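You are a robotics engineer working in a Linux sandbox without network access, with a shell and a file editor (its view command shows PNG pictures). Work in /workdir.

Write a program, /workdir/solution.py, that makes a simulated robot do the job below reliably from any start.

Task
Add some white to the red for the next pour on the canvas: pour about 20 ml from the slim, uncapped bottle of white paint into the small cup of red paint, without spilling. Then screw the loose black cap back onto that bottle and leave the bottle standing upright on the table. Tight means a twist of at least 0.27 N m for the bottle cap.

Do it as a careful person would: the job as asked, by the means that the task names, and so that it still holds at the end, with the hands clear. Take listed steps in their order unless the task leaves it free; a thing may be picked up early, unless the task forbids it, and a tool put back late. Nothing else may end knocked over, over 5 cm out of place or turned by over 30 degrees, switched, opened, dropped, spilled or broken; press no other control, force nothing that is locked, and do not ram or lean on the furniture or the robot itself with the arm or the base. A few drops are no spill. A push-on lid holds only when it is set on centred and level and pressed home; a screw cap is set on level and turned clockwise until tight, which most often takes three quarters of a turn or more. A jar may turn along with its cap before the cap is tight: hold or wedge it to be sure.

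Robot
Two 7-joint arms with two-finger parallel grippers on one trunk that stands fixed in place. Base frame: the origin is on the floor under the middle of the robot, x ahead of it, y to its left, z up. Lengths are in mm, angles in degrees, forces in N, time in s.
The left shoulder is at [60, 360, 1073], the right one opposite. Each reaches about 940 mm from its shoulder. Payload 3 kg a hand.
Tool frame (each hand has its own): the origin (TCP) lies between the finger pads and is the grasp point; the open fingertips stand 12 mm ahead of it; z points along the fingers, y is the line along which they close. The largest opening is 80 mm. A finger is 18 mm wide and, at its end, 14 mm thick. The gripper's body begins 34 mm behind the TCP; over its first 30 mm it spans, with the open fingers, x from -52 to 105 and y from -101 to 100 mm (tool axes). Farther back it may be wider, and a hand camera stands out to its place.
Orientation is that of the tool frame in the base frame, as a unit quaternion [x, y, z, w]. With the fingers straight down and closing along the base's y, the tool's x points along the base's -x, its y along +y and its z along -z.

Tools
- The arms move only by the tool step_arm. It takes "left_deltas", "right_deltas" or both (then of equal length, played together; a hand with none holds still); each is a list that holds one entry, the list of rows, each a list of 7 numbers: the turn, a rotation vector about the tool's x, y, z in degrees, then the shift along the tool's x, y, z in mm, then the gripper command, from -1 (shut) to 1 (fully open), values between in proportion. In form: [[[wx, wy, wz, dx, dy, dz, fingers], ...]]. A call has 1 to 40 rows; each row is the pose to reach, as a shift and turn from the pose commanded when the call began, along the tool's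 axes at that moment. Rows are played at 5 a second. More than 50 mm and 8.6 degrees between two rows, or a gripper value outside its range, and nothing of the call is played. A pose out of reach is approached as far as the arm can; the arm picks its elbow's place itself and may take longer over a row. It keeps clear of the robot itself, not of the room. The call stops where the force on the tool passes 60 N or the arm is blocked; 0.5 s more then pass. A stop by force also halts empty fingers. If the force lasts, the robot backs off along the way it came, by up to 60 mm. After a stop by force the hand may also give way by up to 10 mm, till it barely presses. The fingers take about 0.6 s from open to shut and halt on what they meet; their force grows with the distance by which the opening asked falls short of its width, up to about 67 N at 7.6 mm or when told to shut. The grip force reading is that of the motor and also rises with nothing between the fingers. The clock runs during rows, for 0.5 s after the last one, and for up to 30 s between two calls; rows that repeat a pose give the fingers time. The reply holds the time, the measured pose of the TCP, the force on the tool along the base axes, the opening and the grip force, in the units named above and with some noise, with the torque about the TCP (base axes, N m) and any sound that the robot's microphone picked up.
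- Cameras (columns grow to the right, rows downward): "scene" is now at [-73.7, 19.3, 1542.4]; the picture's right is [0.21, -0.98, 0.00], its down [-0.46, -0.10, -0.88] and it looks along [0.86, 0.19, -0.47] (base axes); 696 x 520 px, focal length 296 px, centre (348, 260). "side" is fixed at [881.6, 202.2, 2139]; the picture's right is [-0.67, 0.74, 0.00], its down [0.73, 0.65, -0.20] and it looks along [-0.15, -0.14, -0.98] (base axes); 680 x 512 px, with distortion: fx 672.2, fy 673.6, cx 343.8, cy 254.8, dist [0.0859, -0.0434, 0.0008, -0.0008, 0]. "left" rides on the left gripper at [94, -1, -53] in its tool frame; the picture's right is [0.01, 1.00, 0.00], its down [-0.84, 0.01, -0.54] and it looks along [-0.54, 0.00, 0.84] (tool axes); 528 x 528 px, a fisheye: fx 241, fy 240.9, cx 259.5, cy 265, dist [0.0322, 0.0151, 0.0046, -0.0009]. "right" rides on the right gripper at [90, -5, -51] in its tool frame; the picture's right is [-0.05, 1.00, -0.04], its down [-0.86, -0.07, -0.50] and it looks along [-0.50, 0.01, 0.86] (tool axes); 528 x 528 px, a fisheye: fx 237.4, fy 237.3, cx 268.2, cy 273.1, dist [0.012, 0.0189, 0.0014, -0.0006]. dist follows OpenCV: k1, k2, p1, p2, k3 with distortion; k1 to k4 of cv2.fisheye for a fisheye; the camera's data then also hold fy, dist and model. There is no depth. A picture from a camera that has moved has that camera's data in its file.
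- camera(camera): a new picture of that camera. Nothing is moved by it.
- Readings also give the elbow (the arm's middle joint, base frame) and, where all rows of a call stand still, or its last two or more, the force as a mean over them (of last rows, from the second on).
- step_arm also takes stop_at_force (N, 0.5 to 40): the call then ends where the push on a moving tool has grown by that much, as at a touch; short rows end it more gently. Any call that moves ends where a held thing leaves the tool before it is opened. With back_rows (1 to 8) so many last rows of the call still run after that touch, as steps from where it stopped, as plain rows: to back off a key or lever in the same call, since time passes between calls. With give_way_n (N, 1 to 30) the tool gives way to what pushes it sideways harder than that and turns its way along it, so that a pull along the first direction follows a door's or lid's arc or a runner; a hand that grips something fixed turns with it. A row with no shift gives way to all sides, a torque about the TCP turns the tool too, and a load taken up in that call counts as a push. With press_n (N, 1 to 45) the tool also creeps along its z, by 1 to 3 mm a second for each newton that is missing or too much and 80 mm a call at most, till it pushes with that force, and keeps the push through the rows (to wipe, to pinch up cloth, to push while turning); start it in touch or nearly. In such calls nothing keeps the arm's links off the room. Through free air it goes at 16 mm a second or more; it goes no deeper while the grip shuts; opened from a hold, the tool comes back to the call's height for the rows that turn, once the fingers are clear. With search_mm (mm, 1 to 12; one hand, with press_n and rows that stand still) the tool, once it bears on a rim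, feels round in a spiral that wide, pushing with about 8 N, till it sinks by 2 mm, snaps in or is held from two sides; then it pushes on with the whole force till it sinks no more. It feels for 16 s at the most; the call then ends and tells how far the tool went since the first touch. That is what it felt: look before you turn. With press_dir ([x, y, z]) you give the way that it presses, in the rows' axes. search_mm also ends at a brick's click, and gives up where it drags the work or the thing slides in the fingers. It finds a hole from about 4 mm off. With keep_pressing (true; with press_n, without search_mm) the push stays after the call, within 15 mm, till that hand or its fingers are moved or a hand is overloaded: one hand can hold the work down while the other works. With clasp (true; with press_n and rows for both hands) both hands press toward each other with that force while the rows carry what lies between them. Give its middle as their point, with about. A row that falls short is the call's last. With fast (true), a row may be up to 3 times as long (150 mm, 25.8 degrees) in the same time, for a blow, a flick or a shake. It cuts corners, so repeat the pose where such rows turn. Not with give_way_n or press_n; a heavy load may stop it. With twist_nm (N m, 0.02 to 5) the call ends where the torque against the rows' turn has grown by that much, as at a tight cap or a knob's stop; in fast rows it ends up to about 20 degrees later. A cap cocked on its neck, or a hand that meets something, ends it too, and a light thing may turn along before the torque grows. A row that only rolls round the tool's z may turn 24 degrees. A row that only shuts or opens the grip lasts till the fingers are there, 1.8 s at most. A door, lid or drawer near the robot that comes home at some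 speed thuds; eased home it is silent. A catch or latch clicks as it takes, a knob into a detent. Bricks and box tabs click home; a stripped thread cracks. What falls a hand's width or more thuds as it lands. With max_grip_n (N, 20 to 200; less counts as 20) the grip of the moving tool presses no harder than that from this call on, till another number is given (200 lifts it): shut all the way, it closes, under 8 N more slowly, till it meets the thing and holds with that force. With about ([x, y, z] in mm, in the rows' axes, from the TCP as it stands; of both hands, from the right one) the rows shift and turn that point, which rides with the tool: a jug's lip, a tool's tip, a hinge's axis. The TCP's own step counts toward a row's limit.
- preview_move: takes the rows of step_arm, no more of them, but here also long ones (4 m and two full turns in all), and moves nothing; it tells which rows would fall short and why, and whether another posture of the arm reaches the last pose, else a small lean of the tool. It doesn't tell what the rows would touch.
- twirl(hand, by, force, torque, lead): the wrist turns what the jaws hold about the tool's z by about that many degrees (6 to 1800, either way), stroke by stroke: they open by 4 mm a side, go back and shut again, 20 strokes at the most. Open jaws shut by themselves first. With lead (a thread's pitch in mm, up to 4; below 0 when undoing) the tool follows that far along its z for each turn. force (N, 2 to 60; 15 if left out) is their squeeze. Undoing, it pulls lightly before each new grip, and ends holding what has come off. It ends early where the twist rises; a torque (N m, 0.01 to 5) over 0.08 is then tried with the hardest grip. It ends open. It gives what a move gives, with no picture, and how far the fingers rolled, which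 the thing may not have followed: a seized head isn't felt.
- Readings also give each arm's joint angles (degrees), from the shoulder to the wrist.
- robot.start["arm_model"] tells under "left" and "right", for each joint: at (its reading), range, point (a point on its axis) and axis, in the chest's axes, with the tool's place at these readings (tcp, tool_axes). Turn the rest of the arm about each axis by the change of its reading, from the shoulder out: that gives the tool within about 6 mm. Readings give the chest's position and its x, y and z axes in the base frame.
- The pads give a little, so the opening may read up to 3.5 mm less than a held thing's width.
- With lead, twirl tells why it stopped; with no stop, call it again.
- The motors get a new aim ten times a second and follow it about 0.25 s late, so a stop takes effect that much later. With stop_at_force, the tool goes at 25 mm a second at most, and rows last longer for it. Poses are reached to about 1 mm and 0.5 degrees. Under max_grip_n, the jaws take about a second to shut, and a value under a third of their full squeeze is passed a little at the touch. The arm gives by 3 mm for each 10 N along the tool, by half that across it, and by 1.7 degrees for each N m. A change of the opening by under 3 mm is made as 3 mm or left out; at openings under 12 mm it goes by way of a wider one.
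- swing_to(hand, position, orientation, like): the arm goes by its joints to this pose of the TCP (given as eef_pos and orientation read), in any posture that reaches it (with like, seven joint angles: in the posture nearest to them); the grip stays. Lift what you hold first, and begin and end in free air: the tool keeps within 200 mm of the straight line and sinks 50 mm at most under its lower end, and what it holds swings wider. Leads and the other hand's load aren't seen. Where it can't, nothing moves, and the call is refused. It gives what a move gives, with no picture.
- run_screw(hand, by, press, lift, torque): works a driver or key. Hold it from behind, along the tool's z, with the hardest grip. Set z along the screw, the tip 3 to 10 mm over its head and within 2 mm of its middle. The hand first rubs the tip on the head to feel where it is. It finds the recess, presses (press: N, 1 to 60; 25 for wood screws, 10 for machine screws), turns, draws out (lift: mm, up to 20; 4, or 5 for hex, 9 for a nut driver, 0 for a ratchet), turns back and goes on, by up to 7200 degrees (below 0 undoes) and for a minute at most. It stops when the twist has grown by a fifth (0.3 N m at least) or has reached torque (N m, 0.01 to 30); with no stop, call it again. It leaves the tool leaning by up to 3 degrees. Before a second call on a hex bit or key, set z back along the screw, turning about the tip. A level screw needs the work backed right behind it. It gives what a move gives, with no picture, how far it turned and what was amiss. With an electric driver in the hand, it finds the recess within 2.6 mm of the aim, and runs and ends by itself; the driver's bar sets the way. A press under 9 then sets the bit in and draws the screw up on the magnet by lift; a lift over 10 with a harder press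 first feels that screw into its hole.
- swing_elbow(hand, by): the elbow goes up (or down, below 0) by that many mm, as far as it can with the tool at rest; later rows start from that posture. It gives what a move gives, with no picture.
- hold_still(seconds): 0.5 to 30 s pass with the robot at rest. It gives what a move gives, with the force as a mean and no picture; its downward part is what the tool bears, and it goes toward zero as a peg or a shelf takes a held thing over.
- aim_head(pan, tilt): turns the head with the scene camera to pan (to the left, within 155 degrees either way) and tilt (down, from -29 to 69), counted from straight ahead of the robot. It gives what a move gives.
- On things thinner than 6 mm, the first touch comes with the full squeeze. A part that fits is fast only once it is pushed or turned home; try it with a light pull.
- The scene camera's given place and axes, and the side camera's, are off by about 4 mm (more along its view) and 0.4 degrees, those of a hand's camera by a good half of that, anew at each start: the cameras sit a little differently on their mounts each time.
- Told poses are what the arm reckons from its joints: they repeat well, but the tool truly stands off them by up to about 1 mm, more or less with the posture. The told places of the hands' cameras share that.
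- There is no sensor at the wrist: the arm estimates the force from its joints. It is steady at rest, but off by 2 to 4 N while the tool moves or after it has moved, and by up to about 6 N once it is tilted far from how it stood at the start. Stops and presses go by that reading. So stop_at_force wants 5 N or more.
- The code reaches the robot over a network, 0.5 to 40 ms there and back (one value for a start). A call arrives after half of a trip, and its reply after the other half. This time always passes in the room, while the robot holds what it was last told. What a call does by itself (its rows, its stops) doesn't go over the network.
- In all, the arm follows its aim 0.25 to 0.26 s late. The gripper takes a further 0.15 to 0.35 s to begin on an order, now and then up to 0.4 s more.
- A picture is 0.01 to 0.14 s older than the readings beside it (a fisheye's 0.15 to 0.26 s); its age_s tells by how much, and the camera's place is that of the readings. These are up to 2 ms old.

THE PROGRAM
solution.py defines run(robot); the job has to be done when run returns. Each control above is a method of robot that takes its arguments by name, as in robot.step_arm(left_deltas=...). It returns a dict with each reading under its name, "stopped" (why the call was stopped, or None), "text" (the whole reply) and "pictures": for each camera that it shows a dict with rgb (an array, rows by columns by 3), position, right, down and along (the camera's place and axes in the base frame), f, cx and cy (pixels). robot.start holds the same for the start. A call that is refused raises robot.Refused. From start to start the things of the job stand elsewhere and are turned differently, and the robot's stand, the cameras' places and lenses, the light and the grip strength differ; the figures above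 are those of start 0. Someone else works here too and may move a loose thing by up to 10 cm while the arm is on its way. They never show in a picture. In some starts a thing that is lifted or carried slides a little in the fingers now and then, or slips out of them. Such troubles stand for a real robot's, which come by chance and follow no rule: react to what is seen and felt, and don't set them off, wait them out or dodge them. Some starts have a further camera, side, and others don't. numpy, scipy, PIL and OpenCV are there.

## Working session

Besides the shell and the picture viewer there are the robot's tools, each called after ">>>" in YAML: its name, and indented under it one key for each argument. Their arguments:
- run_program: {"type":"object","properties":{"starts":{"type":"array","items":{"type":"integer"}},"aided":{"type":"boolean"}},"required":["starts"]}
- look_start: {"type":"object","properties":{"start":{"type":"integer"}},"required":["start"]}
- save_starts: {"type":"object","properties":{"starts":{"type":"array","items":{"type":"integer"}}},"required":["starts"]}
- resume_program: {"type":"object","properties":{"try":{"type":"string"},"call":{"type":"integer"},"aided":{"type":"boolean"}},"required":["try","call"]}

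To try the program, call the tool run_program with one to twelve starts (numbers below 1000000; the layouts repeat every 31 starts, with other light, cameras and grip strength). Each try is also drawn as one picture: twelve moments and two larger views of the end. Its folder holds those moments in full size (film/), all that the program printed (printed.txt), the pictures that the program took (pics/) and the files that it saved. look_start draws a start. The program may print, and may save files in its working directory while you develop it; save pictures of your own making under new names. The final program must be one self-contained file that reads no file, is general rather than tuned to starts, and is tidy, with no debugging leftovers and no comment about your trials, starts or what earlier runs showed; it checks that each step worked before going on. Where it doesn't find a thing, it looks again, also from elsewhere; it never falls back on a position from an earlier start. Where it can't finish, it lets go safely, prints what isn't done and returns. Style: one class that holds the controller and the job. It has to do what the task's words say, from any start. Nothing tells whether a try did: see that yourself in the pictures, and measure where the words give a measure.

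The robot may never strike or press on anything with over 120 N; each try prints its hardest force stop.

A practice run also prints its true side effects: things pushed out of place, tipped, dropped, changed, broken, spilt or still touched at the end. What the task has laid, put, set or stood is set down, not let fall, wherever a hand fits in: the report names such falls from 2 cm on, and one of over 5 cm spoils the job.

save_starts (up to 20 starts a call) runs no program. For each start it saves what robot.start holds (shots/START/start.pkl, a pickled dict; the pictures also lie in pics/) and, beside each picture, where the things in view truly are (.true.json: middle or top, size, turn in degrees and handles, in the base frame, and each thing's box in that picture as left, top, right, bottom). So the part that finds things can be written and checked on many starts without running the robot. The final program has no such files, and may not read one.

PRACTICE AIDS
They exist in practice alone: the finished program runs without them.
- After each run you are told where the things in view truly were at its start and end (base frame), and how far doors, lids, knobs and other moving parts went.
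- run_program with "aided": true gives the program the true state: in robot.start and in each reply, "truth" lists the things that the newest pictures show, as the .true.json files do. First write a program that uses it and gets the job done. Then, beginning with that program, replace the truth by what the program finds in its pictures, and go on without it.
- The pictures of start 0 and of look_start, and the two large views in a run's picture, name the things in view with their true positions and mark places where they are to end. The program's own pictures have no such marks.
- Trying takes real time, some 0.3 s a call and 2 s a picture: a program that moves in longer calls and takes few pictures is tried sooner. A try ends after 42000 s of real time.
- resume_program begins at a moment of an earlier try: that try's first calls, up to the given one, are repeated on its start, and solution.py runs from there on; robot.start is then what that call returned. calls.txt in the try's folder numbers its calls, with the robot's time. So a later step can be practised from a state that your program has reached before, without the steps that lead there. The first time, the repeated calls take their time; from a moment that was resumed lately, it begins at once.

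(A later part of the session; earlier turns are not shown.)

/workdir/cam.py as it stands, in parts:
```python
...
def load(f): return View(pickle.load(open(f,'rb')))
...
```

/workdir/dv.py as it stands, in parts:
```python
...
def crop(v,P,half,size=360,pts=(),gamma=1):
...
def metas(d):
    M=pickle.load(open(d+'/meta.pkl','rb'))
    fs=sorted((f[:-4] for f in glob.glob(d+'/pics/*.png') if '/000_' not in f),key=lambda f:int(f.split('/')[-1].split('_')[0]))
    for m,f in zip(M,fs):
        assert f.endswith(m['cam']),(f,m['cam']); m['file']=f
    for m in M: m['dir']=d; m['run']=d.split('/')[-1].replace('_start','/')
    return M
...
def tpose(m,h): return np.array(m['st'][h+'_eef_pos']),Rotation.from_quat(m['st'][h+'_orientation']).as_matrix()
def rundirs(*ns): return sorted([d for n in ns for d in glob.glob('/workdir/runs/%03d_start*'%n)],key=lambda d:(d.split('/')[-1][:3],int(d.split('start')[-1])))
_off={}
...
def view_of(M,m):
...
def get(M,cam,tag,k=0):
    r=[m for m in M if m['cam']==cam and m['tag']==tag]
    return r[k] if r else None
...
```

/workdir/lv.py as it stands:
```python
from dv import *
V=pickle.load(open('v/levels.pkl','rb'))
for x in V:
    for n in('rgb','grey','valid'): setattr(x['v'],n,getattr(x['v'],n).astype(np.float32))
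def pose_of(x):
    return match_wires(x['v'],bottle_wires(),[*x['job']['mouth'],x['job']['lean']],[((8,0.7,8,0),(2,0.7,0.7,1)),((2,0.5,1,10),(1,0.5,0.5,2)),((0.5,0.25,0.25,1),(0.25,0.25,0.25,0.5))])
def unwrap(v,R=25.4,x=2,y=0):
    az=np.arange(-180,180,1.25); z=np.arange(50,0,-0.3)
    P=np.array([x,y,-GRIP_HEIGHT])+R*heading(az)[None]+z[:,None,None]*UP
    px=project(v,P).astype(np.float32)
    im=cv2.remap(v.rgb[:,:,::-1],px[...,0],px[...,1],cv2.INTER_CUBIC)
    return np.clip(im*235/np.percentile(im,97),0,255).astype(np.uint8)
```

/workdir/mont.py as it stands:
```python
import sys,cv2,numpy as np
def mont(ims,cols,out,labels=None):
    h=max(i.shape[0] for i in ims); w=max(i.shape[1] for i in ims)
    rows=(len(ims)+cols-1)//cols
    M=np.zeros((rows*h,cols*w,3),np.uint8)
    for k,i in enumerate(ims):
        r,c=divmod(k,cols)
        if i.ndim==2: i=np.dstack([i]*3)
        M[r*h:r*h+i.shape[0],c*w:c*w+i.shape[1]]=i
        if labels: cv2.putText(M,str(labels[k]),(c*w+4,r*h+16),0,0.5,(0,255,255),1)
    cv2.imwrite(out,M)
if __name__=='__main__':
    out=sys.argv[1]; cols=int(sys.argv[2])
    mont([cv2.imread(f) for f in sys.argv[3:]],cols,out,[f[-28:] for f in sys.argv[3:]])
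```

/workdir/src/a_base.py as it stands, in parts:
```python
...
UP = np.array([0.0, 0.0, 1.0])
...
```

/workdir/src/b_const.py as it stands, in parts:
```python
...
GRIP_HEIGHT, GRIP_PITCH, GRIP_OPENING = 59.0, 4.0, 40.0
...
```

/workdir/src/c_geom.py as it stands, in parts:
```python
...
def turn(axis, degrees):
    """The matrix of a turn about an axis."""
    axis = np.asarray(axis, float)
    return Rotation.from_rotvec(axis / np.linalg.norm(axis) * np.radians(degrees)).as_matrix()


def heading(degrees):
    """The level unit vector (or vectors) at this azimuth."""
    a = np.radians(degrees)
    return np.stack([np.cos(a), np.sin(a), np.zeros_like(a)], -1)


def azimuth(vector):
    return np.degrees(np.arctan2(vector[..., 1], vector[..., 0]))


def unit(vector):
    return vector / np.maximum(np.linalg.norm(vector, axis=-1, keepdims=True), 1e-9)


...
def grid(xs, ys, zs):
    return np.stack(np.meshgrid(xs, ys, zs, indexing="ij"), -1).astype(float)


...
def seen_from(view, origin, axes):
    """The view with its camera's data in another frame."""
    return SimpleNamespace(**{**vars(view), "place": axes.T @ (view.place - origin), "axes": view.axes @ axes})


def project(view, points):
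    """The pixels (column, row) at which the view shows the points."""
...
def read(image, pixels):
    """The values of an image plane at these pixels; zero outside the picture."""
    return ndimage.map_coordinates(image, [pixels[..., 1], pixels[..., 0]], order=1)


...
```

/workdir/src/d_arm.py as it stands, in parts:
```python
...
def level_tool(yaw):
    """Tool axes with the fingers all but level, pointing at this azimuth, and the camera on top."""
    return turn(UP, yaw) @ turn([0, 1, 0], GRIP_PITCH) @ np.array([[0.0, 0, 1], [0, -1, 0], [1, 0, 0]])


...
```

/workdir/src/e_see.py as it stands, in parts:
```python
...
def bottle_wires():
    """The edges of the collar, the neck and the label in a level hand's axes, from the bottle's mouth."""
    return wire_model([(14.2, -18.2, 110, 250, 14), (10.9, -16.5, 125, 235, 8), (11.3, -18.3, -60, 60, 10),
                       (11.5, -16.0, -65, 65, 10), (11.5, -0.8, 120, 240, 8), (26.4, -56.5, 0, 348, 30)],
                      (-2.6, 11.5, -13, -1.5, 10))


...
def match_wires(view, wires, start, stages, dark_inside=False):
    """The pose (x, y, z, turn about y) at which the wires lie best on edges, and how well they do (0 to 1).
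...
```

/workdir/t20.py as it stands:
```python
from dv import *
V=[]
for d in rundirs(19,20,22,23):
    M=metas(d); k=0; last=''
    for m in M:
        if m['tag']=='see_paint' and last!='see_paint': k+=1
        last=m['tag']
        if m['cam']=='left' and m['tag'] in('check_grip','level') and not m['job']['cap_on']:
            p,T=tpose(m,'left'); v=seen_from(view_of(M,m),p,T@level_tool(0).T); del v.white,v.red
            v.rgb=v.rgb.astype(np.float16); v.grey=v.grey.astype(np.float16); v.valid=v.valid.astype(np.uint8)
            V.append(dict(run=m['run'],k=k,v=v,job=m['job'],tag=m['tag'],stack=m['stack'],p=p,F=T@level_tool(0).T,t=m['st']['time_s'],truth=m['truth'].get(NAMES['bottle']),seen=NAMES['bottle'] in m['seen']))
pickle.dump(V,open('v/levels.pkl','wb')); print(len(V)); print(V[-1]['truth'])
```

View /workdir/v/c1.png

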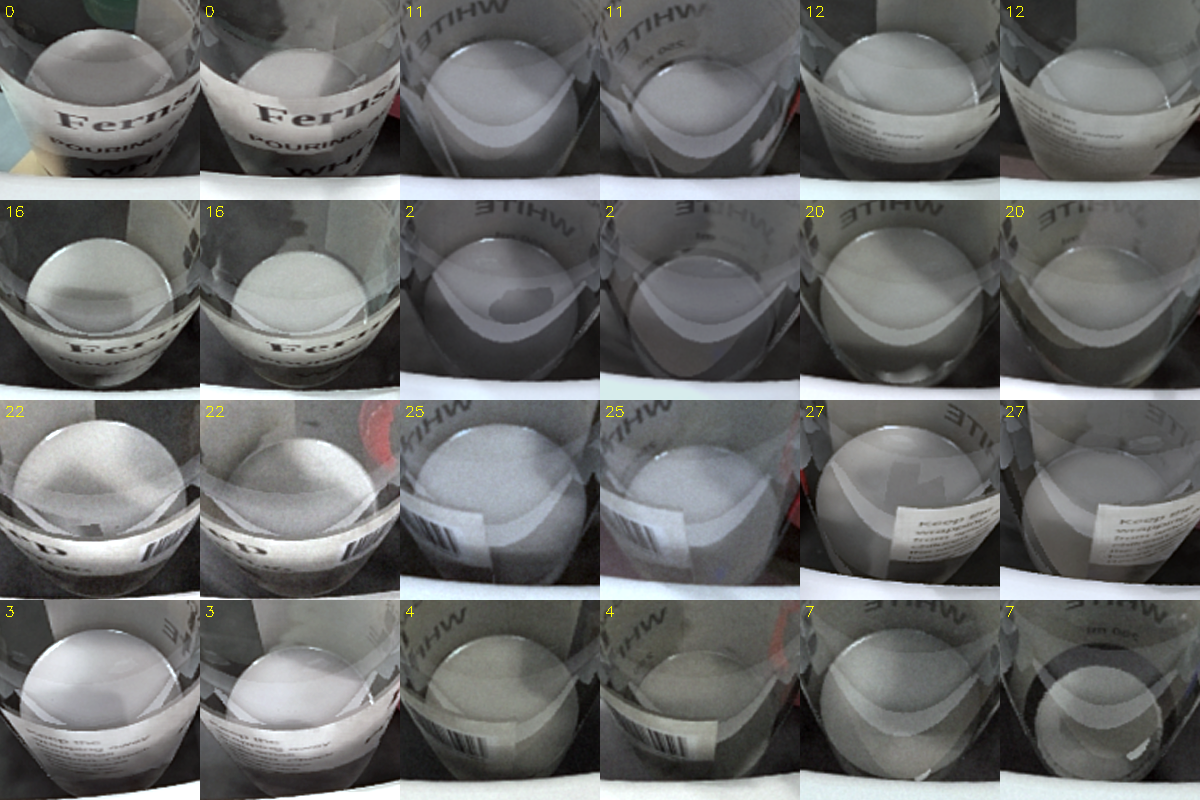

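```bash
cd /workdir && cat > t22.py <<'E'
from lv import *
R=25.3
def level(view,x0,y0,xs=0,half=115,faint=0.012):
    down, across = np.gradient(np.log(cv2.GaussianBlur(view.grey, (0, 0), 1.0) + 20))
    slope = across + 1j * down
    field = view.valid*slope/np.hypot(np.abs(slope),faint)
    out=heading(np.linspace(half,-half,80)); along=-np.cross(UP,out)
    best=np.array([x0,y0,26.-GRIP_HEIGHT])
    for sp,st in(((xs,1,20),(1,.5,.5)),((min(xs,1),.4,1.5),(.1,.2,.1))):
        pl=best+grid(*[s*np.arange(-(a//s),a//s+1) for a,s in zip(sp,st)]).reshape(-1,1,3)
        px=project(view,pl+R*out); n=unit(project(view,pl+R*out+0.1*along)-px)@[1j,-1]
        sc=(read(field.real,px)*n.real+read(field.imag,px)*n.imag).mean(1)
        best=pl[sc.argmax(),0]
        if sp[2]>5:
            far=np.abs((pl[:,0]-best)@[1.5,0,1])>4; second=sc[far].max()
    return best+GRIP_HEIGHT*UP,sc.max(),second
if __name__=='__main__':
  last=None
  import sys
  for x in V:
    if x['run'][:3] not in sys.argv[2:]: continue
    if x['run']!=last: print('\n'+x['run'],end=': '); last=x['run']; k=0
    if x['k']!=k: print('|',end=' '); k=x['k']
    p,s,s2=level(x['v'],2,x['job']['mouth'][1]*0,int(sys.argv[1]))
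    print('%.1f(%s%.0f/%.0f)'%(p[2],'%.1f '%p[0] if int(sys.argv[1]) else '',s*10,s2*10),end=' ')
E
python3 t22.py 0 023 020
```

```text
020/0: 33.0(7/2) 33.1(7/1) | 19.9(6/6) 20.1(7/5) 17.5(8/5) 16.5(7/5) 17.3(8/6) 21.3(8/5) 21.1(8/5) 
020/2: 27.7(9/7) 27.4(9/7) | 13.7(9/3) 14.1(9/3) 13.7(9/3) 
020/3: 30.1(9/5) 30.3(8/6) | 17.5(7/6) 16.8(8/5) 16.1(9/7) 
020/4: 28.9(9/5) 29.0(9/5) | 17.9(6/5) 17.0(7/5) 15.8(8/6) 16.6(8/6) 16.3(8/6) 
020/7: 31.9(9/7) 32.1(9/7) | 4.6(8/3) 4.6(9/3) | 4.6(9/5) 4.6(9/6) 
020/11: 25.4(8/7) 25.8(8/7) | 9.1(6/3) 9.4(8/3) 10.0(7/1) 
020/12: 30.8(9/5) 31.0(9/5) 31.9(9/7) 32.1(8/6) 31.8(8/6) | 19.7(8/5) 19.8(8/7) 19.6(8/7) 20.5(8/4) 20.5(8/4) 
020/16: 26.1(9/4) 25.5(9/4) | 13.5(8/7) 13.0(8/5) 13.5(8/5) 13.6(9/6) 
020/20: 34.7(9/7) 34.7(10/7) | 21.6(6/4) 11.2(6/6) 21.7(8/6) 20.8(9/6) 20.7(9/6) 
020/22: 35.0(9/5) 35.2(9/5) | 23.3(7/6) 21.6(8/4) 20.9(7/5) 
020/25: 34.4(9/6) 33.8(9/6) | 19.6(8/7) 19.8(8/7) 19.6(9/7) 19.3(8/7) 19.3(8/7) 
020/27: 34.1(9/7) 33.9(9/6) | 18.9(8/7) 18.6(8/6) 18.1(8/7) 
023/27: 33.3(9/6) 33.6(9/6) | 27.7(8/7) 27.7(8/7) 27.6(8/7) 27.6(8/7) | 12.6(7/7) 21.3(8/8) 21.1(8/7) 20.8(8/7) 19.9(9/6) 
023/58: 33.3(9/6) 33.7(9/6) | 24.6(7/7) 24.7(7/7) 24.8(7/7) 24.6(7/7) 19.4(7/5) 
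023/89: 30.2(9/5) 29.9(9/5) | 19.6(7/7) 19.6(7/7) 12.3(7/7) 19.3(7/7) | 16.3(8/7) 16.1(8/7) 16.1(8/7) 15.8(8/7) 15.3(8/6) 
023/120: 25.9(9/5) 26.4(9/5) | 12.1(8/7) 12.0(8/7) 12.3(9/7) 12.1(9/7) | 4.6(7/5) 4.6(7/4) 4.6(7/5) 4.6(7/5) 8.2(7/5) 
023/151: 32.5(9/7) 32.4(9/6) | 19.2(8/7) 19.0(7/7) 17.9(7/7) 25.5(8/7) | 12.8(7/6) 19.3(8/7) 19.3(7/7) 18.9(8/7) 19.2(9/6) 
023/182: 33.3(9/6) 33.2(9/6) | 4.6(7/6) 4.6(7/5) 4.6(8/6) 4.6(7/5) 4.6(8/7) 
023/213: 29.2(8/5) 30.1(8/5) | 16.3(7/7) 15.3(7/7) 15.4(7/7) 16.6(7/7) | 16.0(7/7) 15.3(8/7) 14.8(8/7) 14.8(8/7) 10.6(7/6) 
023/244: 30.8(9/6) 30.7(9/6) | 24.6(7/7) 25.2(7/7) 25.1(8/7) 25.0(8/7) 24.9(8/6) 
```

```bash
cd /workdir && cat > t22.py <<'E'
from lv import *
R=25.3
def level(view,x0,y0,xs=0,half=100,faint=0.008):
    im=np.log(cv2.GaussianBlur(view.grey, (0, 0), 1.0) + 20)
    down, across = np.gradient(im-0.7*cv2.GaussianBlur(im,(0,0),2.5))
    slope = across + 1j * down
    out=heading(np.linspace(half,-half,80)); along=-np.cross(UP,out)
    best=np.array([x0,y0,26.-GRIP_HEIGHT])
    for sp,st in(((xs,1,20),(1,.5,.5)),((min(xs,1),.4,1.5),(.1,.2,.1))):
        pl=best+grid(*[s*np.arange(-(a//s),a//s+1) for a,s in zip(sp,st)]).reshape(-1,1,3)
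        px=project(view,pl+R*out); n=unit(project(view,pl+R*out+0.1*along)-px)@[1j,-1]
        g=(read(slope.real,px)+1j*read(slope.imag,px))/n
        sc=(np.abs(g)/np.hypot(np.abs(g),faint)*np.exp(-0.5*(np.angle(g)/0.3)**2)).mean(1)
        best=pl[sc.argmax(),0]
        if sp[2]>5:
            far=np.abs((pl[:,0]-best)@[1.5,0,1])>4; second=sc[far].max()
    return best+GRIP_HEIGHT*UP,sc.max(),second
if __name__=='__main__':
  last=None
  import sys
  for x in V:
    if x['run'][:3] not in sys.argv[2:]: continue
    if x['run']!=last: print('\n'+x['run'],end=': '); last=x['run']; k=0
    if x['k']!=k: print('|',end=' '); k=x['k']
    p,s,s2=level(x['v'],2,x['job']['mouth'][1]*0,int(sys.argv[1]))
    print('%.1f(%s)'%(p[2],'%.1f'%p[0] if int(sys.argv[1]) else '%.0f/%.0f'%(s*10,s2*10)),end=' ')
E
python3 t22.py 0 023 020; python3 t22.py 6 023 020
```

```text
020/0: 32.8(6/2) 33.0(7/2) | 19.2(5/4) 19.6(5/3) 18.3(6/2) 16.5(6/2) 16.1(6/2) 21.4(6/2) 21.6(6/2) 
020/2: 27.8(8/3) 27.6(8/3) | 13.2(7/2) 14.5(8/3) 13.9(8/3) 
020/3: 30.0(8/3) 30.2(8/2) | 17.8(5/3) 17.2(6/2) 16.5(7/2) 
020/4: 28.9(8/2) 29.0(8/2) | 18.0(4/2) 17.2(5/2) 16.0(6/2) 16.8(7/2) 16.4(7/2) 
020/7: 32.2(7/3) 32.3(7/3) | 4.6(7/4) 4.6(7/4) | 4.6(8/3) 4.6(7/3) 
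020/11: 25.6(7/3) 25.8(7/2) | 9.7(6/2) 9.9(7/2) 9.7(6/1) 
020/12: 31.0(8/2) 31.2(9/2) 31.6(8/2) 32.5(8/2) 32.0(8/2) | 19.3(7/3) 20.2(6/2) 20.3(7/2) 20.2(7/2) 20.1(7/2) 
020/16: 26.1(9/4) 26.0(9/4) | 14.0(8/4) 13.6(8/4) 12.6(9/5) 12.9(9/4) 
020/20: 35.0(8/3) 35.1(8/3) | 21.8(4/2) 21.3(5/4) 21.9(8/2) 20.9(8/2) 21.0(8/2) 
020/22: 34.9(9/3) 34.9(9/3) | 22.4(6/3) 22.2(8/2) 21.7(6/3) 
020/25: 34.5(8/3) 34.1(8/3) | 19.5(7/3) 19.5(7/2) 19.8(7/2) 19.5(7/3) 19.5(7/2) 
020/27: 34.2(8/3) 33.9(8/3) | 19.2(6/4) 19.0(6/4) 18.0(6/3) 
023/27: 33.6(8/3) 34.0(8/3) | 27.7(6/4) 27.7(6/4) 27.6(6/4) 27.6(6/3) | 14.0(5/5) 21.4(6/5) 21.3(6/5) 21.1(6/5) 20.1(7/3) 
023/58: 33.6(8/2) 33.8(8/2) | 24.7(5/4) 24.9(5/4) 24.8(5/4) 24.9(6/4) 19.6(6/2) 
023/89: 30.5(8/3) 30.2(8/3) | 19.7(4/3) 19.9(4/3) 19.8(5/3) 19.7(5/3) | 16.2(6/2) 15.8(7/2) 15.8(6/2) 15.5(7/2) 14.5(7/3) 
023/120: 26.0(8/2) 26.3(8/2) | 12.0(7/3) 11.8(7/3) 12.0(8/3) 11.9(8/3) | 13.5(3/2) 23.7(2/2) 24.4(2/2) 24.1(2/2) 9.6(4/3) 
023/151: 32.6(7/2) 32.6(7/3) | 25.9(4/4) 26.2(4/3) 26.0(4/3) 25.8(5/3) | 20.0(4/3) 20.1(5/3) 20.3(5/4) 19.9(5/4) 19.7(7/2) 
023/182: 33.4(8/2) 33.0(8/3) | 4.6(5/3) 4.6(4/3) 4.6(4/3) 4.6(5/3) 9.7(4/4) 
023/213: 29.4(7/2) 30.1(7/2) | 22.2(5/3) 22.4(5/4) 22.5(5/4) 22.3(5/4) | 15.9(4/3) 15.5(5/3) 15.4(5/4) 15.4(6/4) 11.0(6/2) 
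023/244: 31.3(7/3) 30.9(7/3) | 24.3(5/3) 25.1(5/3) 25.2(5/3) 25.3(6/3) 24.9(7/2) 
020/0: 27.3(6.1) 30.1(4.6) | 20.3(1.5) 17.6(3.1) 13.9(4.2) 14.5(3.0) 9.6(6.2) 12.7(7.8) 12.6(7.9) 
020/2: 27.5(2.2) 27.4(2.1) | 13.7(1.9) 14.6(1.8) 11.1(3.9) 
020/3: 27.5(3.9) 27.7(3.9) | 12.8(5.0) 14.7(3.3) 12.6(4.6) 
020/4: 27.0(3.4) 27.1(3.5) | 9.7(6.8) 13.3(4.3) 13.3(3.7) 13.1(4.4) 12.6(4.5) 
020/7: 29.6(4.0) 30.8(3.1) | 5.1(0.9) 4.6(1.8) | 4.6(1.9) 4.6(1.5) 
020/11: 26.7(1.3) 26.6(1.6) | 8.3(2.9) 8.2(3.0) 12.6(0.3) 
020/12: 32.6(1.0) 31.4(1.8) 32.7(1.2) 30.9(3.1) 30.8(2.9) | 17.4(3.3) 15.6(4.7) 13.6(6.3) 16.8(3.9) 16.3(4.4) 
020/16: 23.1(4.6) 23.0(4.4) | 10.4(4.4) 10.5(4.0) 11.5(2.6) 11.6(2.8) 
020/20: 35.5(1.6) 34.9(2.1) | 20.4(2.7) 24.0(0.5) 22.3(1.7) 21.9(1.5) 21.9(1.4) 
020/22: 34.5(2.2) 33.3(3.4) | 17.7(4.9) 19.9(3.0) 16.4(5.1) 
020/25: 32.9(3.0) 32.8(2.7) | 17.4(3.5) 20.9(1.1) 18.5(2.8) 19.5(2.0) 19.7(1.9) 
020/27: 32.0(3.7) 32.1(3.6) | 18.2(2.4) 17.4(2.7) 16.8(2.9) 
023/27: 30.1(4.9) 31.5(4.0) | 25.1(3.8) 26.3(3.0) 25.8(3.2) 25.4(3.6) | 17.1(4.6) 19.4(3.2) 19.3(3.2) 19.3(3.2) 14.8(5.6) 
023/58: 30.5(4.5) 30.9(4.3) | 17.4(6.8) 17.2(6.9) 17.5(6.7) 17.3(6.8) 20.6(1.3) 
023/89: 26.7(4.8) 26.2(4.8) | 15.4(4.3) 16.1(4.0) 16.2(4.0) 16.6(3.7) | 15.8(2.3) 17.6(1.0) 13.3(3.5) 14.0(3.0) 12.3(3.8) 
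023/120: 23.8(3.7) 24.9(3.2) | 11.8(2.1) 12.3(1.8) 12.5(1.8) 12.2(1.9) | 5.1(-0.1) 5.6(-0.5) 5.6(-0.4) 4.6(0.6) 5.7(-0.6) 
023/151: 29.8(4.2) 30.5(3.8) | 22.6(4.0) 22.8(4.1) 19.8(5.7) 19.9(5.7) | 14.8(5.0) 12.7(6.1) 13.4(5.7) 13.4(5.8) 13.2(5.7) 
023/182: 30.9(4.0) 31.2(3.5) | 4.6(0.9) 4.6(0.7) 5.1(0.6) 5.1(0.6) 4.6(0.7) 
023/213: 25.1(5.0) 27.5(4.0) | 14.1(7.3) 16.9(5.4) 13.8(7.6) 16.9(5.3) | 16.4(1.8) 15.7(1.9) 15.4(2.0) 15.0(2.2) 8.1(3.5) 
023/244: 26.9(5.2) 28.9(3.5) | 21.1(3.8) 23.9(2.7) 22.1(3.9) 23.9(2.8) 20.8(4.7) 
```

```bash
cd /workdir && cat > t23.py <<'E'
from t22 import *
from scipy.optimize import minimize
import sys
def fine(view,pose,wires,faint=0.03,fixlean=None):
    down, across = np.gradient(np.log(cv2.GaussianBlur(view.grey, (0, 0), 1.2) + 20))
    slope = across + 1j * down
    field = view.valid * np.abs(slope) / np.hypot(np.abs(slope), faint) * np.exp(2j * np.angle(slope))
    def f(p):
        points, along = (part @ turn([0, 1, 0], p[3] if fixlean is None else fixlean).T for part in wires)
        pixels = project(view, p[:3] + points)
        normal = (unit(project(view, p[:3] + points + 0.1 * along) - pixels) @ [-1j, 1]) ** 2
        return -(read(field.real, pixels) * normal.real + read(field.imag, pixels) * normal.imag).mean()
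    r=minimize(f,pose,method='Nelder-Mead',options=dict(initial_simplex=pose+np.vstack([np.zeros(4),0.5*np.eye(4)]),xatol=0.02,fatol=1e-4))
    if fixlean is not None: r.x[3]=fixlean
    return r.x,-r.fun
if __name__=='__main__':
  last=None
  for x in V:
    if x['run'] not in sys.argv[1:]: continue
    if x['run']!=last: print('\n'+x['run'],end=': '); last=x['run']; k=0
    if x['k']!=k: print('|',end=' '); k=x['k']
    pose,s=pose_of(x); pose,s=fine(x['v'],pose,bottle_wires())
    c=pose[:3]+turn([0,1,0],pose[3])@(-127*UP)
    p,s,s2=level(x['v'],c[0],0)
    print('%.1f(%.1f %.1f %.1f)'%(p[2]-GRIP_HEIGHT-c[2]+25,pose[0],pose[2],pose[3]),end=' ')
E
python3 t23.py 020/0 020/12 020/20 020/4 023/27 023/58 023/151 023/213 023/244 023/89
```

```text
020/0: 31.3(3.7 91.6 -0.3) 33.6(3.6 92.3 0.4) | 23.0(5.7 92.6 2.6) 22.8(5.6 92.6 2.4) 23.6(3.5 91.6 1.8) 22.2(3.9 91.1 2.1) 22.7(4.8 91.3 2.6) 22.0(0.1 92.5 -0.8) 23.1(0.3 92.5 -0.7) 
020/4: 30.7(0.2 92.6 -0.4) 31.7(-0.4 92.8 -0.4) | 21.4(0.1 92.6 -0.1) 21.8(-0.3 92.7 -0.0) 21.1(-0.0 92.8 0.4) 20.4(0.4 93.0 0.3) 19.8(0.3 93.0 0.1) 
020/12: 33.3(-1.3 93.4 -0.8) 33.1(-1.0 93.0 -0.6) 32.7(-1.7 93.3 -1.3) 32.6(0.6 92.6 -0.7) 34.5(0.3 92.7 0.0) | 20.8(-0.4 92.7 -0.7) 22.7(0.6 92.6 -0.1) 22.6(0.4 92.9 0.0) 21.9(-0.2 92.8 -0.6) 21.1(-0.6 92.8 -0.7) 
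020/20: 33.9(-1.2 93.6 -1.5) 36.5(-0.5 93.5 -0.4) | 21.6(-0.9 93.4 -1.2) 22.2(-0.8 93.4 -0.9) 22.7(0.4 93.5 -0.4) 21.4(0.1 93.2 -0.6) 20.8(0.8 93.0 -0.6) 
023/27: 36.7(-0.1 92.6 -0.1) 35.7(-0.1 92.7 -0.4) | 28.5(0.6 92.8 -0.4) 29.0(0.6 92.8 -0.3) 28.7(0.6 92.8 -0.3) 28.6(0.7 92.8 -0.3) | 14.4(0.7 92.7 -0.3) 22.4(0.7 92.7 -0.4) 24.1(0.5 92.7 0.1) 23.6(0.5 92.8 0.0) 23.5(0.2 92.4 -0.1) 
023/58: 34.7(0.3 92.8 -0.4) 34.7(0.3 93.1 -0.4) | 25.2(1.9 93.3 0.2) 25.5(2.0 93.2 0.2) 25.4(1.9 93.3 0.2) 25.4(1.9 93.3 0.2) 24.4(2.9 92.3 1.7) 
023/89: 30.0(0.3 93.8 -0.6) 28.3(0.3 93.7 -1.1) | 19.5(1.3 93.5 -0.2) 19.2(1.3 93.5 -0.4) 19.1(1.4 93.5 -0.3) 20.4(2.2 93.3 0.4) | 14.4(1.7 93.7 -0.4) 14.3(1.8 93.7 -0.3) 14.1(1.8 93.7 -0.3) 14.3(1.8 93.7 -0.3) 15.0(1.7 93.5 0.1) 
023/151: 32.8(0.7 92.8 -0.6) 33.4(1.3 92.6 -0.2) | 27.0(1.8 92.7 0.0) 24.6(3.3 91.9 -0.2) 25.9(1.7 92.7 -0.2) 24.9(1.7 92.7 -0.4) | 18.9(2.4 92.4 -0.3) 18.5(2.4 92.4 -0.3) 18.9(2.8 92.3 -0.1) 17.8(2.4 92.4 -0.4) 17.1(3.1 92.3 -0.3) 
023/213: 31.4(-0.3 92.9 -0.4) 30.8(1.9 92.4 -0.0) | 26.0(0.6 92.6 0.2) 25.5(0.8 92.5 0.1) 25.7(0.8 92.5 0.1) 25.2(0.7 92.5 0.2) | 19.4(0.5 92.5 0.1) 19.4(0.6 92.4 0.3) 19.1(0.7 92.4 0.3) 19.5(0.7 92.4 0.4) 12.4(8.2 88.2 0.5) 
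023/244: 30.2(0.1 93.5 -1.0) 32.5(-0.3 93.8 -0.4) | 26.7(-0.2 93.3 -0.3) 25.5(0.1 93.3 -0.7) 25.4(-0.2 93.4 -0.7) 25.9(-0.0 93.3 -0.7) 20.9(1.9 92.3 -1.3) 
```

```bash
cd /workdir && sed -e "s/m\['tag'\] in('check_grip','level') and not m\['job'\]\['cap_on'\]/m['tag'] in('grip_bottle','release_bottle')/; s/levels.pkl/free.pkl/; s/rundirs(19,20,22,23)/rundirs(14,16,19,20,22,23)/" t20.py > t20b.py && python3 t20b.py && sed -i "s#open('v/levels.pkl','rb')#open('v/%s.pkl'%os.environ.get('SET','levels'),'rb')#" lv.py && cat > t24.py <<'E'
from t23 import *
last=None
for x in V:
    if x['run'][:3] not in sys.argv[1:]: continue
    if x['run']!=last: print('\n'+x['run'],end=': '); last=x['run']; k=0
    if x['k']!=k: print('|',end=' '); k=x['k']
    v=seen_from(x['v'],np.zeros(3),x['F'].T@turn(UP,azimuth(x['F'][:,0])))
    pose,s=match_wires(v,bottle_wires(),[0,0,93,0],[((10,10,8,0),(2,0.7,0.7,1)),((2,0.5,1,0),(.5,0.25,0.25,2))])
    pose,s=fine(v,pose,bottle_wires(),fixlean=0)
    out=heading(np.arange(0,360,6.)); p2,s2=fine(v,pose,(26.4*out-56.5*UP,np.cross(UP,out)),fixlean=0)
    r=[]
    for q in (pose,p2):
        p,sc,_=level(v,q[0],q[1]); r.append(p[2]-GRIP_HEIGHT-q[2]+152)
    print('%.1f/%.1f(%s %.0f)'%(*r,x['tag'][0],sc*10),end=' ')
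E
SET=free python3 t24.py 019 020 022 023
```

```text
103
{'name': 'white paint bottle', 'centre': [759.0, -149.0, 872.0], 'size': [54.0, 54.0, 153.0], 'yaw': 28.0, 'tilt': 0, 'foot_top_z': [795.0, 948.0]}

019/1: 34.1/33.0(g 8) | 31.3/31.6(r 4) 
019/3: 34.2/34.0(g 9) 33.8/34.2(r 8) 34.0/33.4(g 9) 33.0/32.9(r 9) 
019/4: 33.8/33.0(g 9) | 34.8/33.9(r 7) 34.0/32.9(g 8) 34.2/33.3(r 7) 31.8/32.1(g 8) 34.1/33.8(r 8) 33.9/33.3(g 8) 33.8/32.8(r 7) 34.3/33.6(g 7) 31.8/32.5(r 7) 34.7/33.7(g 7) 34.0/33.3(r 7) 34.2/33.5(g 7) 34.2/32.6(r 7) 
019/5: 37.4/35.8(g 8) | 35.9/35.5(r 8) 
019/9: 39.1/39.5(g 8) | 38.2/38.1(r 9) 
019/14: 33.5/32.7(g 8) | 35.3/33.3(r 8) 34.4/32.3(g 8) 34.4/34.5(r 8) 
019/20: 37.0/37.6(g 8) | 37.0/36.2(r 8) 37.1/36.0(g 8) 37.2/36.6(r 8) 37.1/36.6(g 8) 35.4/35.3(r 8) 37.9/37.5(g 8) 37.1/36.4(r 8) 37.4/36.8(g 8) 37.6/36.9(r 9) 37.3/37.2(g 8) 37.2/36.0(r 8) 36.8/36.2(g 8) 37.2/36.4(r 9) 36.8/36.5(g 8) 37.3/36.4(r 8) 
019/28: 31.7/30.9(g 7) | 30.4/30.4(r 7) 
019/29: 33.1/32.4(g 8) | 33.0/32.4(r 7) 33.2/32.8(g 7) 34.5/34.0(r 7) 
019/30: 38.2/37.6(g 7) | 36.9/36.1(r 6) 
020/0: 36.9/35.8(g 8) | 25.5/24.6(r 7) 24.3/24.4(g 8) 24.8/24.2(r 7) 25.0/24.9(g 8) 26.9/24.8(r 6) 
020/2: 32.0/31.1(g 7) | 22.3/18.9(r 7) 
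020/3: 33.9/33.5(g 9) | 24.7/24.8(r 6) 
020/4: 33.3/33.3(g 8) | 23.9/24.1(r 6) 
020/7: 34.0/34.1(g 7) | 6.6/3.9(r 8) 4.1/4.4(g 7) | 5.1/3.9(r 8) 4.1/2.9(g 7) | 4.6/3.9(r 8) 
020/11: 30.3/29.6(g 7) | 17.9/18.4(r 8) 
020/12: 34.3/34.4(g 8) 35.3/34.6(r 8) 35.1/34.7(g 8) | 24.3/24.0(r 6) 
020/16: 31.4/28.7(g 9) | 18.3/16.9(r 9) 18.5/17.2(g 9) 13.1/15.5(r 6) 
020/20: 37.1/36.4(g 8) | 24.5/24.6(r 7) 
020/22: 37.4/37.2(g 9) | 25.8/25.2(r 7) 
020/25: 37.5/37.1(g 9) | 12.5/12.4(r 7) 
020/27: 37.0/36.3(g 8) | 20.3/20.0(r 8) 
023/27: 36.9/36.9(g 8) | 23.6/24.4(r 8) 
023/58: 36.9/36.2(g 7) | 26.8/26.1(r 7) 
023/89: 31.2/30.8(g 8) | 18.2/16.3(r 7) 
023/120: 30.2/29.9(g 8) | 4.9/4.7(r 6) 
023/151: 34.5/34.0(g 9) | 20.2/19.8(r 7) 
023/182: 36.9/36.2(g 8) | 6.2/6.7(r 5) 
023/213: 33.3/33.6(g 7) 
023/244: 34.1/33.4(g 8) | 28.4/27.7(r 7) 
```

```bash
cd /workdir && cat > t25.py <<'E'
from dv import *
import sys
ims=[];lab=[]
for r in sys.argv[1:]:
    M=metas('/workdir/runs/'+r.replace('/','_start')); n=0
    for m in M:
        if m['tag']!='see_paint': continue
        p,T=tpose(m,'left'); F=T@level_tool(0).T; tilt=np.degrees(np.arccos(F[2,2]))
        if tilt<92 or n>=16: continue
        v=seen_from(view_of(M,m),p,F); n+=1
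        ims.append(crop(v,[4,-5,85],85,150)); lab.append('%.1f %.1f'%(tilt,m['st']['time_s']%100))
    while len(ims)%8: ims.append(np.zeros((150,150,3),np.uint8)); lab.append('')
mont(ims,8,'v/c2.png',lab)
E
python3 t25.py 023/182 023/89 020/3
```

```text
(no output)
```

View /workdir/v/c2.png

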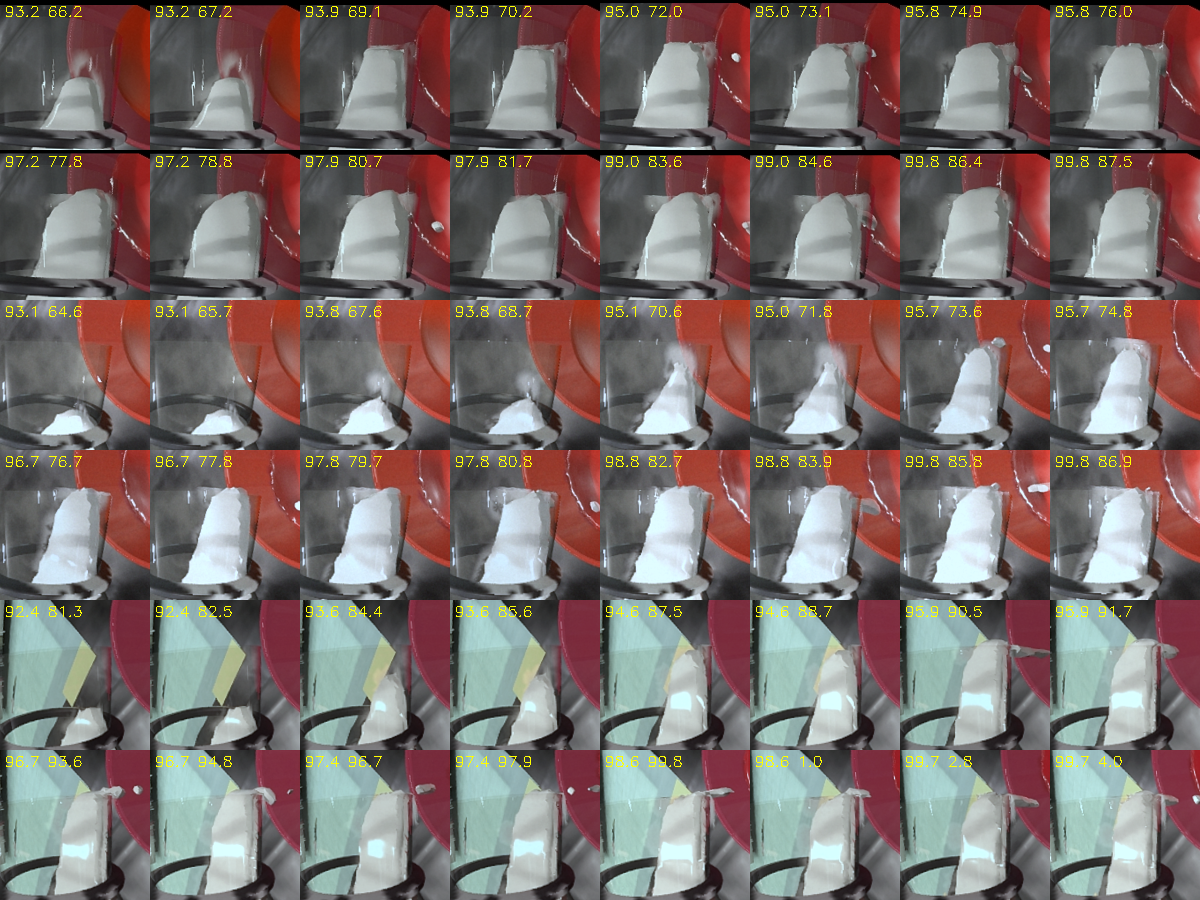

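```bash
cd /workdir && cat > t26.py <<'E'
from dv import *
D=[]
for d in rundirs(20,22,23):
    M=metas(d); k=0; last=0
    for m in M:
        if m['tag']!='see_paint': continue
        p,T=tpose(m,'left'); F=T@level_tool(0).T; tilt=np.degrees(np.arccos(F[2,2]))
        if tilt>70 and last<70: k+=1
        last=tilt
        if tilt<70 or tilt>106 or k>2: continue
        v=seen_from(view_of(M,m),p,F); v.rgb=v.rgb[:200].astype(np.float16); del v.white,v.red,v.grey,v.valid
        D.append(dict(run=m['run'],k=k,tilt=tilt,t=m['st']['time_s'],v=v,F=F,mouth=m['job']['mouth'],lean=m['job']['lean'],f=m['st']['left_mean force'][2]))
pickle.dump(D,open('v/neck.pkl','wb')); print(len(D))
E
python3 t26.py; cat > t27.py <<'E'
from dv import *
D=pickle.load(open('v/neck.pkl','rb'))
ims=[];lab=[]
for r in sorted({x['run'] for x in D}):
    X=[x for x in D if x['run']==r and x['k']==1 and x['tilt']>89.5][:18]
    cols=[]
    for x in X:
        low=unit(-x['F'][2]*[1,1,0]); z=np.arange(3,-26,-0.25)
        P=x['mouth']+z[:,None,None]*UP+9.3*low+np.cross(UP,low)*np.linspace(-3,3,11)[:,None]
        px=project(x['v'],P).astype(np.float32); im=cv2.remap(x['v'].rgb.astype(np.float32)[:,:,::-1],px[...,0],px[...,1],cv2.INTER_LINEAR)
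        cols.append(im)
    ims.append(np.clip(np.hstack(cols),0,255).astype(np.uint8)); ims[-1]=np.pad(ims[-1],((20,0),(0,2),(0,0))); lab.append(r)
mont(ims,6,'v/c3.png',lab)
E
python3 t27.py
```

```text
557
```

View /workdir/v/c3.png

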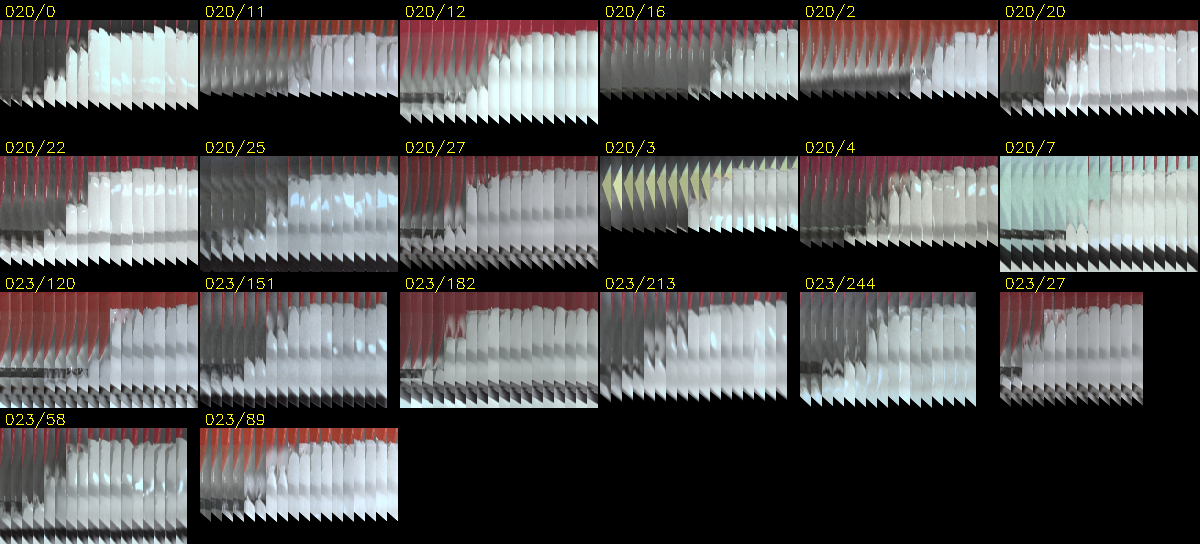

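```bash
cd /workdir && sed -i 's/v.rgb\[:200\]/v.rgb[:320]/' t26.py && python3 t26.py && cat > t28.py <<'E'
from dv import *
D=pickle.load(open('v/neck.pkl','rb'))
def fill(x):
    low=unit(-x['F'][2]*[1,1,0]); rgb=x['v'].rgb.astype(np.float32)
    def col(z,r):
        px=project(x['v'],x['mouth']+z[:,None,None]*UP+r*low+np.cross(UP,low)*np.linspace(-3,3,7)[:,None])
        return np.log(np.stack([read(rgb[...,c],px) for c in range(3)],-1)+20)
    ref=np.median(col(np.arange(-40,-27.),16),(0,1)); c=col(np.arange(-13,-1.9,0.5),9.3)-ref
    dist=np.hypot(np.minimum(c.mean(-1),0)/0.3,np.ptp(c,axis=-1)/0.12)
    return (dist<1).mean()
drop={'020/0':(36.3,11.8),'020/2':(31.5,14.0),'020/3':(33.7,12.5),'020/4':(33.3,11.0),'020/11':(30,16),'020/12':(34.5,12.3),'020/16':(30,12.3),'020/20':(36.8,13.2),'020/22':(37.3,12.3),'020/25':(37.3,14.7),'020/27':(36.7,15.2),
 '023/27':(36.9,6.1),'023/58':(36.5,10.6),'023/89':(31,10.4),'023/120':(30,14.2),'023/151':(34.3,7.2),'023/182':(36.5,21.2),'023/213':(33.4,6.5),'023/244':(33.7,6.0)}
rows=[]
for r in sorted({x['run'] for x in D}):
    X=[x for x in D if x['run']==r and x['k']==1]
    f=np.array([fill(x) for x in X]); th=np.array([x['tilt'] for x in X]); t=np.array([x['t'] for x in X])
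    i=np.argmax(f>0.8); on=th[i]-np.sum(np.diff(th[:i+1])*(f[1:i+1]+f[:i])/2)
    dw=t[-1]-t[np.argmax(th>th[-1]-0.2)]
    sel=[j for j in range(len(f)) if (j==len(f)-1 or th[j+1]-th[j]>0.2) and abs(th[j]-on)<4.5]
    print(r,'on %.1f end %.1f d %.1f dwell %.1f'%(on,th[-1],th[-1]-on,dw),drop.get(r),' '.join('%.0f'%(f[j]*10) for j in sel))
    if r in drop: rows.append((on,th[-1],dw,*drop[r]))
A=np.array(rows); np.save('v/on.npy',A)
def fit(cols,y,n):
    X=np.column_stack([np.ones(len(y))]+cols); c=np.linalg.lstsq(X,y,rcond=None)[0]; print(n,c,'res',(y-X@c).std().round(2),(y-X@c).round(1))
fit([A[:,1]-A[:,0]],A[:,4],'drop~d'); fit([A[:,1]-A[:,0],np.minimum(A[:,2],3),A[:,3]-34],A[:,4],'drop~d,dw,l'); fit([A[:,1]-100,A[:,3]-34],A[:,4],'drop~end,l'); fit([A[:,3]-34],A[:,0],'on~l')
E
python3 t28.py
```

```text
557
020/0 on 92.0 end 98.2 d 6.2 dwell 0.0 (36.3, 11.8) 0 0 0 0 2 8 3 8 10 10
020/11 on 94.7 end 101.5 d 6.8 dwell 2.2 (30, 16) 0 0 0 0 2 8 9 10 8 10
020/12 on 94.0 end 99.8 d 5.8 dwell 1.1 (34.5, 12.3) 0 0 0 0 5 8 9 9 9
020/16 on 84.3 end 101.1 d 16.9 dwell 3.5 (30, 12.3) 9 9 9
020/2 on 94.6 end 103.2 d 8.6 dwell 2.3 (31.5, 14.0) 1 1 1 1 1 2 8 10 9
020/20 on 93.2 end 99.4 d 6.2 dwell 1.2 (36.8, 13.2) 0 0 0 1 6 10 9 9 10
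020/22 on 93.1 end 98.7 d 5.7 dwell 1.1 (37.3, 12.3) 0 0 0 0 4 10 9 9 10
020/25 on 93.4 end 99.0 d 5.6 dwell 2.3 (37.3, 14.7) 0 0 0 2 8 9 8 9 9
020/27 on 93.4 end 98.7 d 5.3 dwell 0.0 (36.7, 15.2) 0 0 0 0 6 7 7 8 8
020/3 on 93.6 end 99.7 d 6.1 dwell 1.2 (33.7, 12.5) 0 0 0 0 6 8 1 9 9
020/4 on 94.1 end 100.4 d 6.3 dwell 1.2 (33.3, 11.0) 0 0 0 1 7 10 10 9 9
020/7 on 92.1 end 100.0 d 7.9 dwell 0.0 None 1 2 2 2 2 4 6 10 10
023/120 on 96.5 end 102.3 d 5.9 dwell 0.0 (30, 14.2) 0 0 0 4 7 7 8 8 8
023/151 on 94.2 end 98.9 d 4.7 dwell 0.0 (34.3, 7.2) 0 0 0 4 9 9 9 9
023/182 on 94.2 end 104.1 d 9.9 dwell 1.1 (36.5, 21.2) 0 0 2 7 7 7 8 7
023/213 on 93.9 end 98.8 d 4.9 dwell 0.0 (33.4, 6.5) 0 0 0 0 5 9 10 10 9
023/244 on 94.2 end 98.2 d 4.0 dwell 1.2 (33.7, 6.0) 0 0 0 7 8 10 10 10
023/27 on 93.4 end 97.5 d 4.1 dwell 0.0 (36.9, 6.1) 0 0 6 8 8 8 9
023/58 on 84.1 end 99.5 d 15.3 dwell 0.0 (36.5, 10.6) 0
023/89 on 95.2 end 100.5 d 5.3 dwell 0.0 (31, 10.4) 0 0 1 3 7 8 9 9
drop~d [9.81 0.31] res 3.54 [ 0.1  4.1  0.7 -2.7  1.5  1.5  0.7  3.2  3.8  0.8 -0.7  2.6 -4.1  8.4 -4.8 -5.  -5.  -3.9 -1. ]
drop~d,dw,l [9.28 0.19 1.42 0.21] res 3.32 [ 0.9  3.2  0.3 -3.5  0.4  0.5 -0.3  0.4  4.4  0.4 -1.   4.7 -3.   8.  -3.6 -5.7 -4.6 -2.1  0.8]
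drop~end,l [11.87  2.05  0.72] res 2.1 [ 1.9  3.9  0.4  1.  -2.7  0.5  0.6  2.4  4.1  1.5 -1.1  0.5 -2.6 -0.8 -2.5 -1.9 -2.8 -2.  -0.4]
on~l [92.98 -0.11] res 3.12 [-0.7  1.3  1.1 -9.1  1.4  0.6  0.5  0.8  0.7  0.5  1.1  3.   1.2  1.5  0.9  1.2  0.8 -8.6  1.9]
```

```bash
cd /workdir && cat > t29.py <<'E'
from t23 import *
from collections import Counter
G=[x for x in V if not x['job']['cap_on'] and x['tag']=='grip_bottle']
key=lambda x:(x['run'],x['k']>0 and x['run']>'020')
C=Counter(map(key,G)); G=[x for x in G if C[key(x)]>1 and x['run']!='020/7']
out=heading(np.arange(0,360,6.)); RW=(26.4*out-56.5*UP,np.cross(UP,out))
ims=[];lab=[]
for x in G:
    v=seen_from(x['v'],np.zeros(3),x['F'].T@turn(UP,azimuth(x['F'][:,0])))
    pose,s=match_wires(v,bottle_wires(),[0,0,93,0],[((10,10,8,0),(2,0.7,0.7,1)),((2,0.5,1,0),(.5,0.25,0.25,2))])
    r=[]
    for w,f in((bottle_wires(),0.03),(bottle_wires(),0.3),(RW,0.03),(RW,0.3)):
        q,s=fine(v,pose,w,f,fixlean=0); p,sc,_=level(v,q[0],q[1]); r.append(p[2]-GRIP_HEIGHT-q[2]+152)
    print(x['run'],np.array(r).round(1),q[:3],'ztop %.1f'%(q[2]+x['p'][2]-x['truth']['foot_top_z'][0]),x['truth']['tilt'],x['p'])
    if len(ims)<12 and (not lab or lab[-1]!=x['run'] or lab.count(x['run'])<2): ims.append(crop(v,[0,0,15],125,300,[q[:3]+RW[0],p-GRIP_HEIGHT*UP+25.3*out])); lab.append(x['run'])
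mont(ims,4,'v/c4.png',lab)
E
SET=free python3 t29.py
```

```text
019/3 [34.2 34.2 34.  33.1] [ 0.54  0.1  92.43] ztop 152.3 0 [ 762.9 -169.1  852.9]
019/3 [34.  34.  33.4 33.4] [-1.46  0.6  93.31] ztop 152.7 0 [ 762.9 -167.9  852.4]
019/4 [33.8 33.6 33.3 32.5] [-4.54 -1.64 95.94] ztop 153.1 0 [762.9  30.9 860.2]
019/4 [34.  33.  32.7 32.9] [-3.51 -1.76 95.47] ztop 153.3 0 [772.8 -28.1 860.8]
019/4 [31.8 32.3 31.4 32.6] [-3.52  0.08 94.86] ztop 152.9 0 [ 788.4 -181.   861. ]
019/4 [33.9 33.9 33.4 33.4] [-4.1  -1.24 95.98] ztop 153.9 0 [768.6 -28.1 860.9]
019/4 [34.3 34.2 33.6 32.8] [-0.8   0.18 95.83] ztop 153.2 0 [ 785.8 -180.4  860.4]
019/4 [34.7 35.2 33.7 33.3] [-2.56 -0.19 96.83] ztop 153.8 0 [ 786.1 -181.1  860. ]
019/4 [34.2 33.9 33.6 33.5] [-6.05 -2.6  96.59] ztop 153.8 0 [ 791.1 -177.3  860.2]
019/14 [33.5 34.6 32.7 33. ] [-5.97  2.94 97.84] ztop 153.8 0 [807.7  96.8 850. ]
019/14 [34.4 34.4 32.3 32.7] [-6.16 -1.02 97.53] ztop 153.5 0 [709.5  45.  850. ]
019/20 [37.  37.  37.5 36. ] [-1.91 -0.47 97.1 ] ztop 153.0 0 [849.8 113.6 857.9]
019/20 [37.1 37.1 36.  36.1] [-3.67 -0.08 97.29] ztop 152.9 0 [769.6 -30.  857.6]
019/20 [37.1 36.9 36.6 36.2] [-2.88 -2.19 96.09] ztop 152.9 0 [773.6 -27.8 858.8]
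019/20 [37.9 37.9 37.5 36.8] [-3.54 -2.   97.7 ] ztop 153.2 0 [775.6 -28.7 857.5]
019/20 [37.4 37.5 36.8 36.7] [-3.55 -1.72 97.33] ztop 153.5 0 [773.3 -13.  858.2]
019/20 [37.3 37.4 35.7 35.7] [-1.79 -1.85 97.08] ztop 152.7 0 [771.6 -13.1 857.6]
019/20 [36.8 37.1 36.2 36.3] [-3.79  0.04 96.71] ztop 152.8 0 [774.4 -14.4 858.1]
019/20 [36.8 36.7 36.6 36.5] [-4.52 -1.94 97.26] ztop 153.5 0 [773.6 -12.5 858.2]
019/29 [33.1 33.  32.9 32.3] [-1.16 -0.28 91.02] ztop 152.7 0 [757.2  57.3 857.7]
019/29 [33.2 33.2 33.1 32.3] [-0.09 -0.73 91.86] ztop 152.8 0 [755.2   0.3 856.9]
020/0 [24.3 24.6 24.4 24.2] [-6.16 -0.33 91.18] ztop 152.1 0 [829.7 194.9 864.9]
020/0 [25.  24.8 24.9 23.8] [-6.33  1.34 91.87] ztop 152.9 0 [ 739.2 -239.9  865. ]
020/12 [34.3 34.6 34.5 33.3] [ 2.24  0.84 91.18] ztop 152.9 0 [806.6 113.1 859.7]
020/12 [35.1 35.6 34.7 34.7] [-1.19 -0.02 91.57] ztop 153.7 0 [785.  241.  860.1]
```

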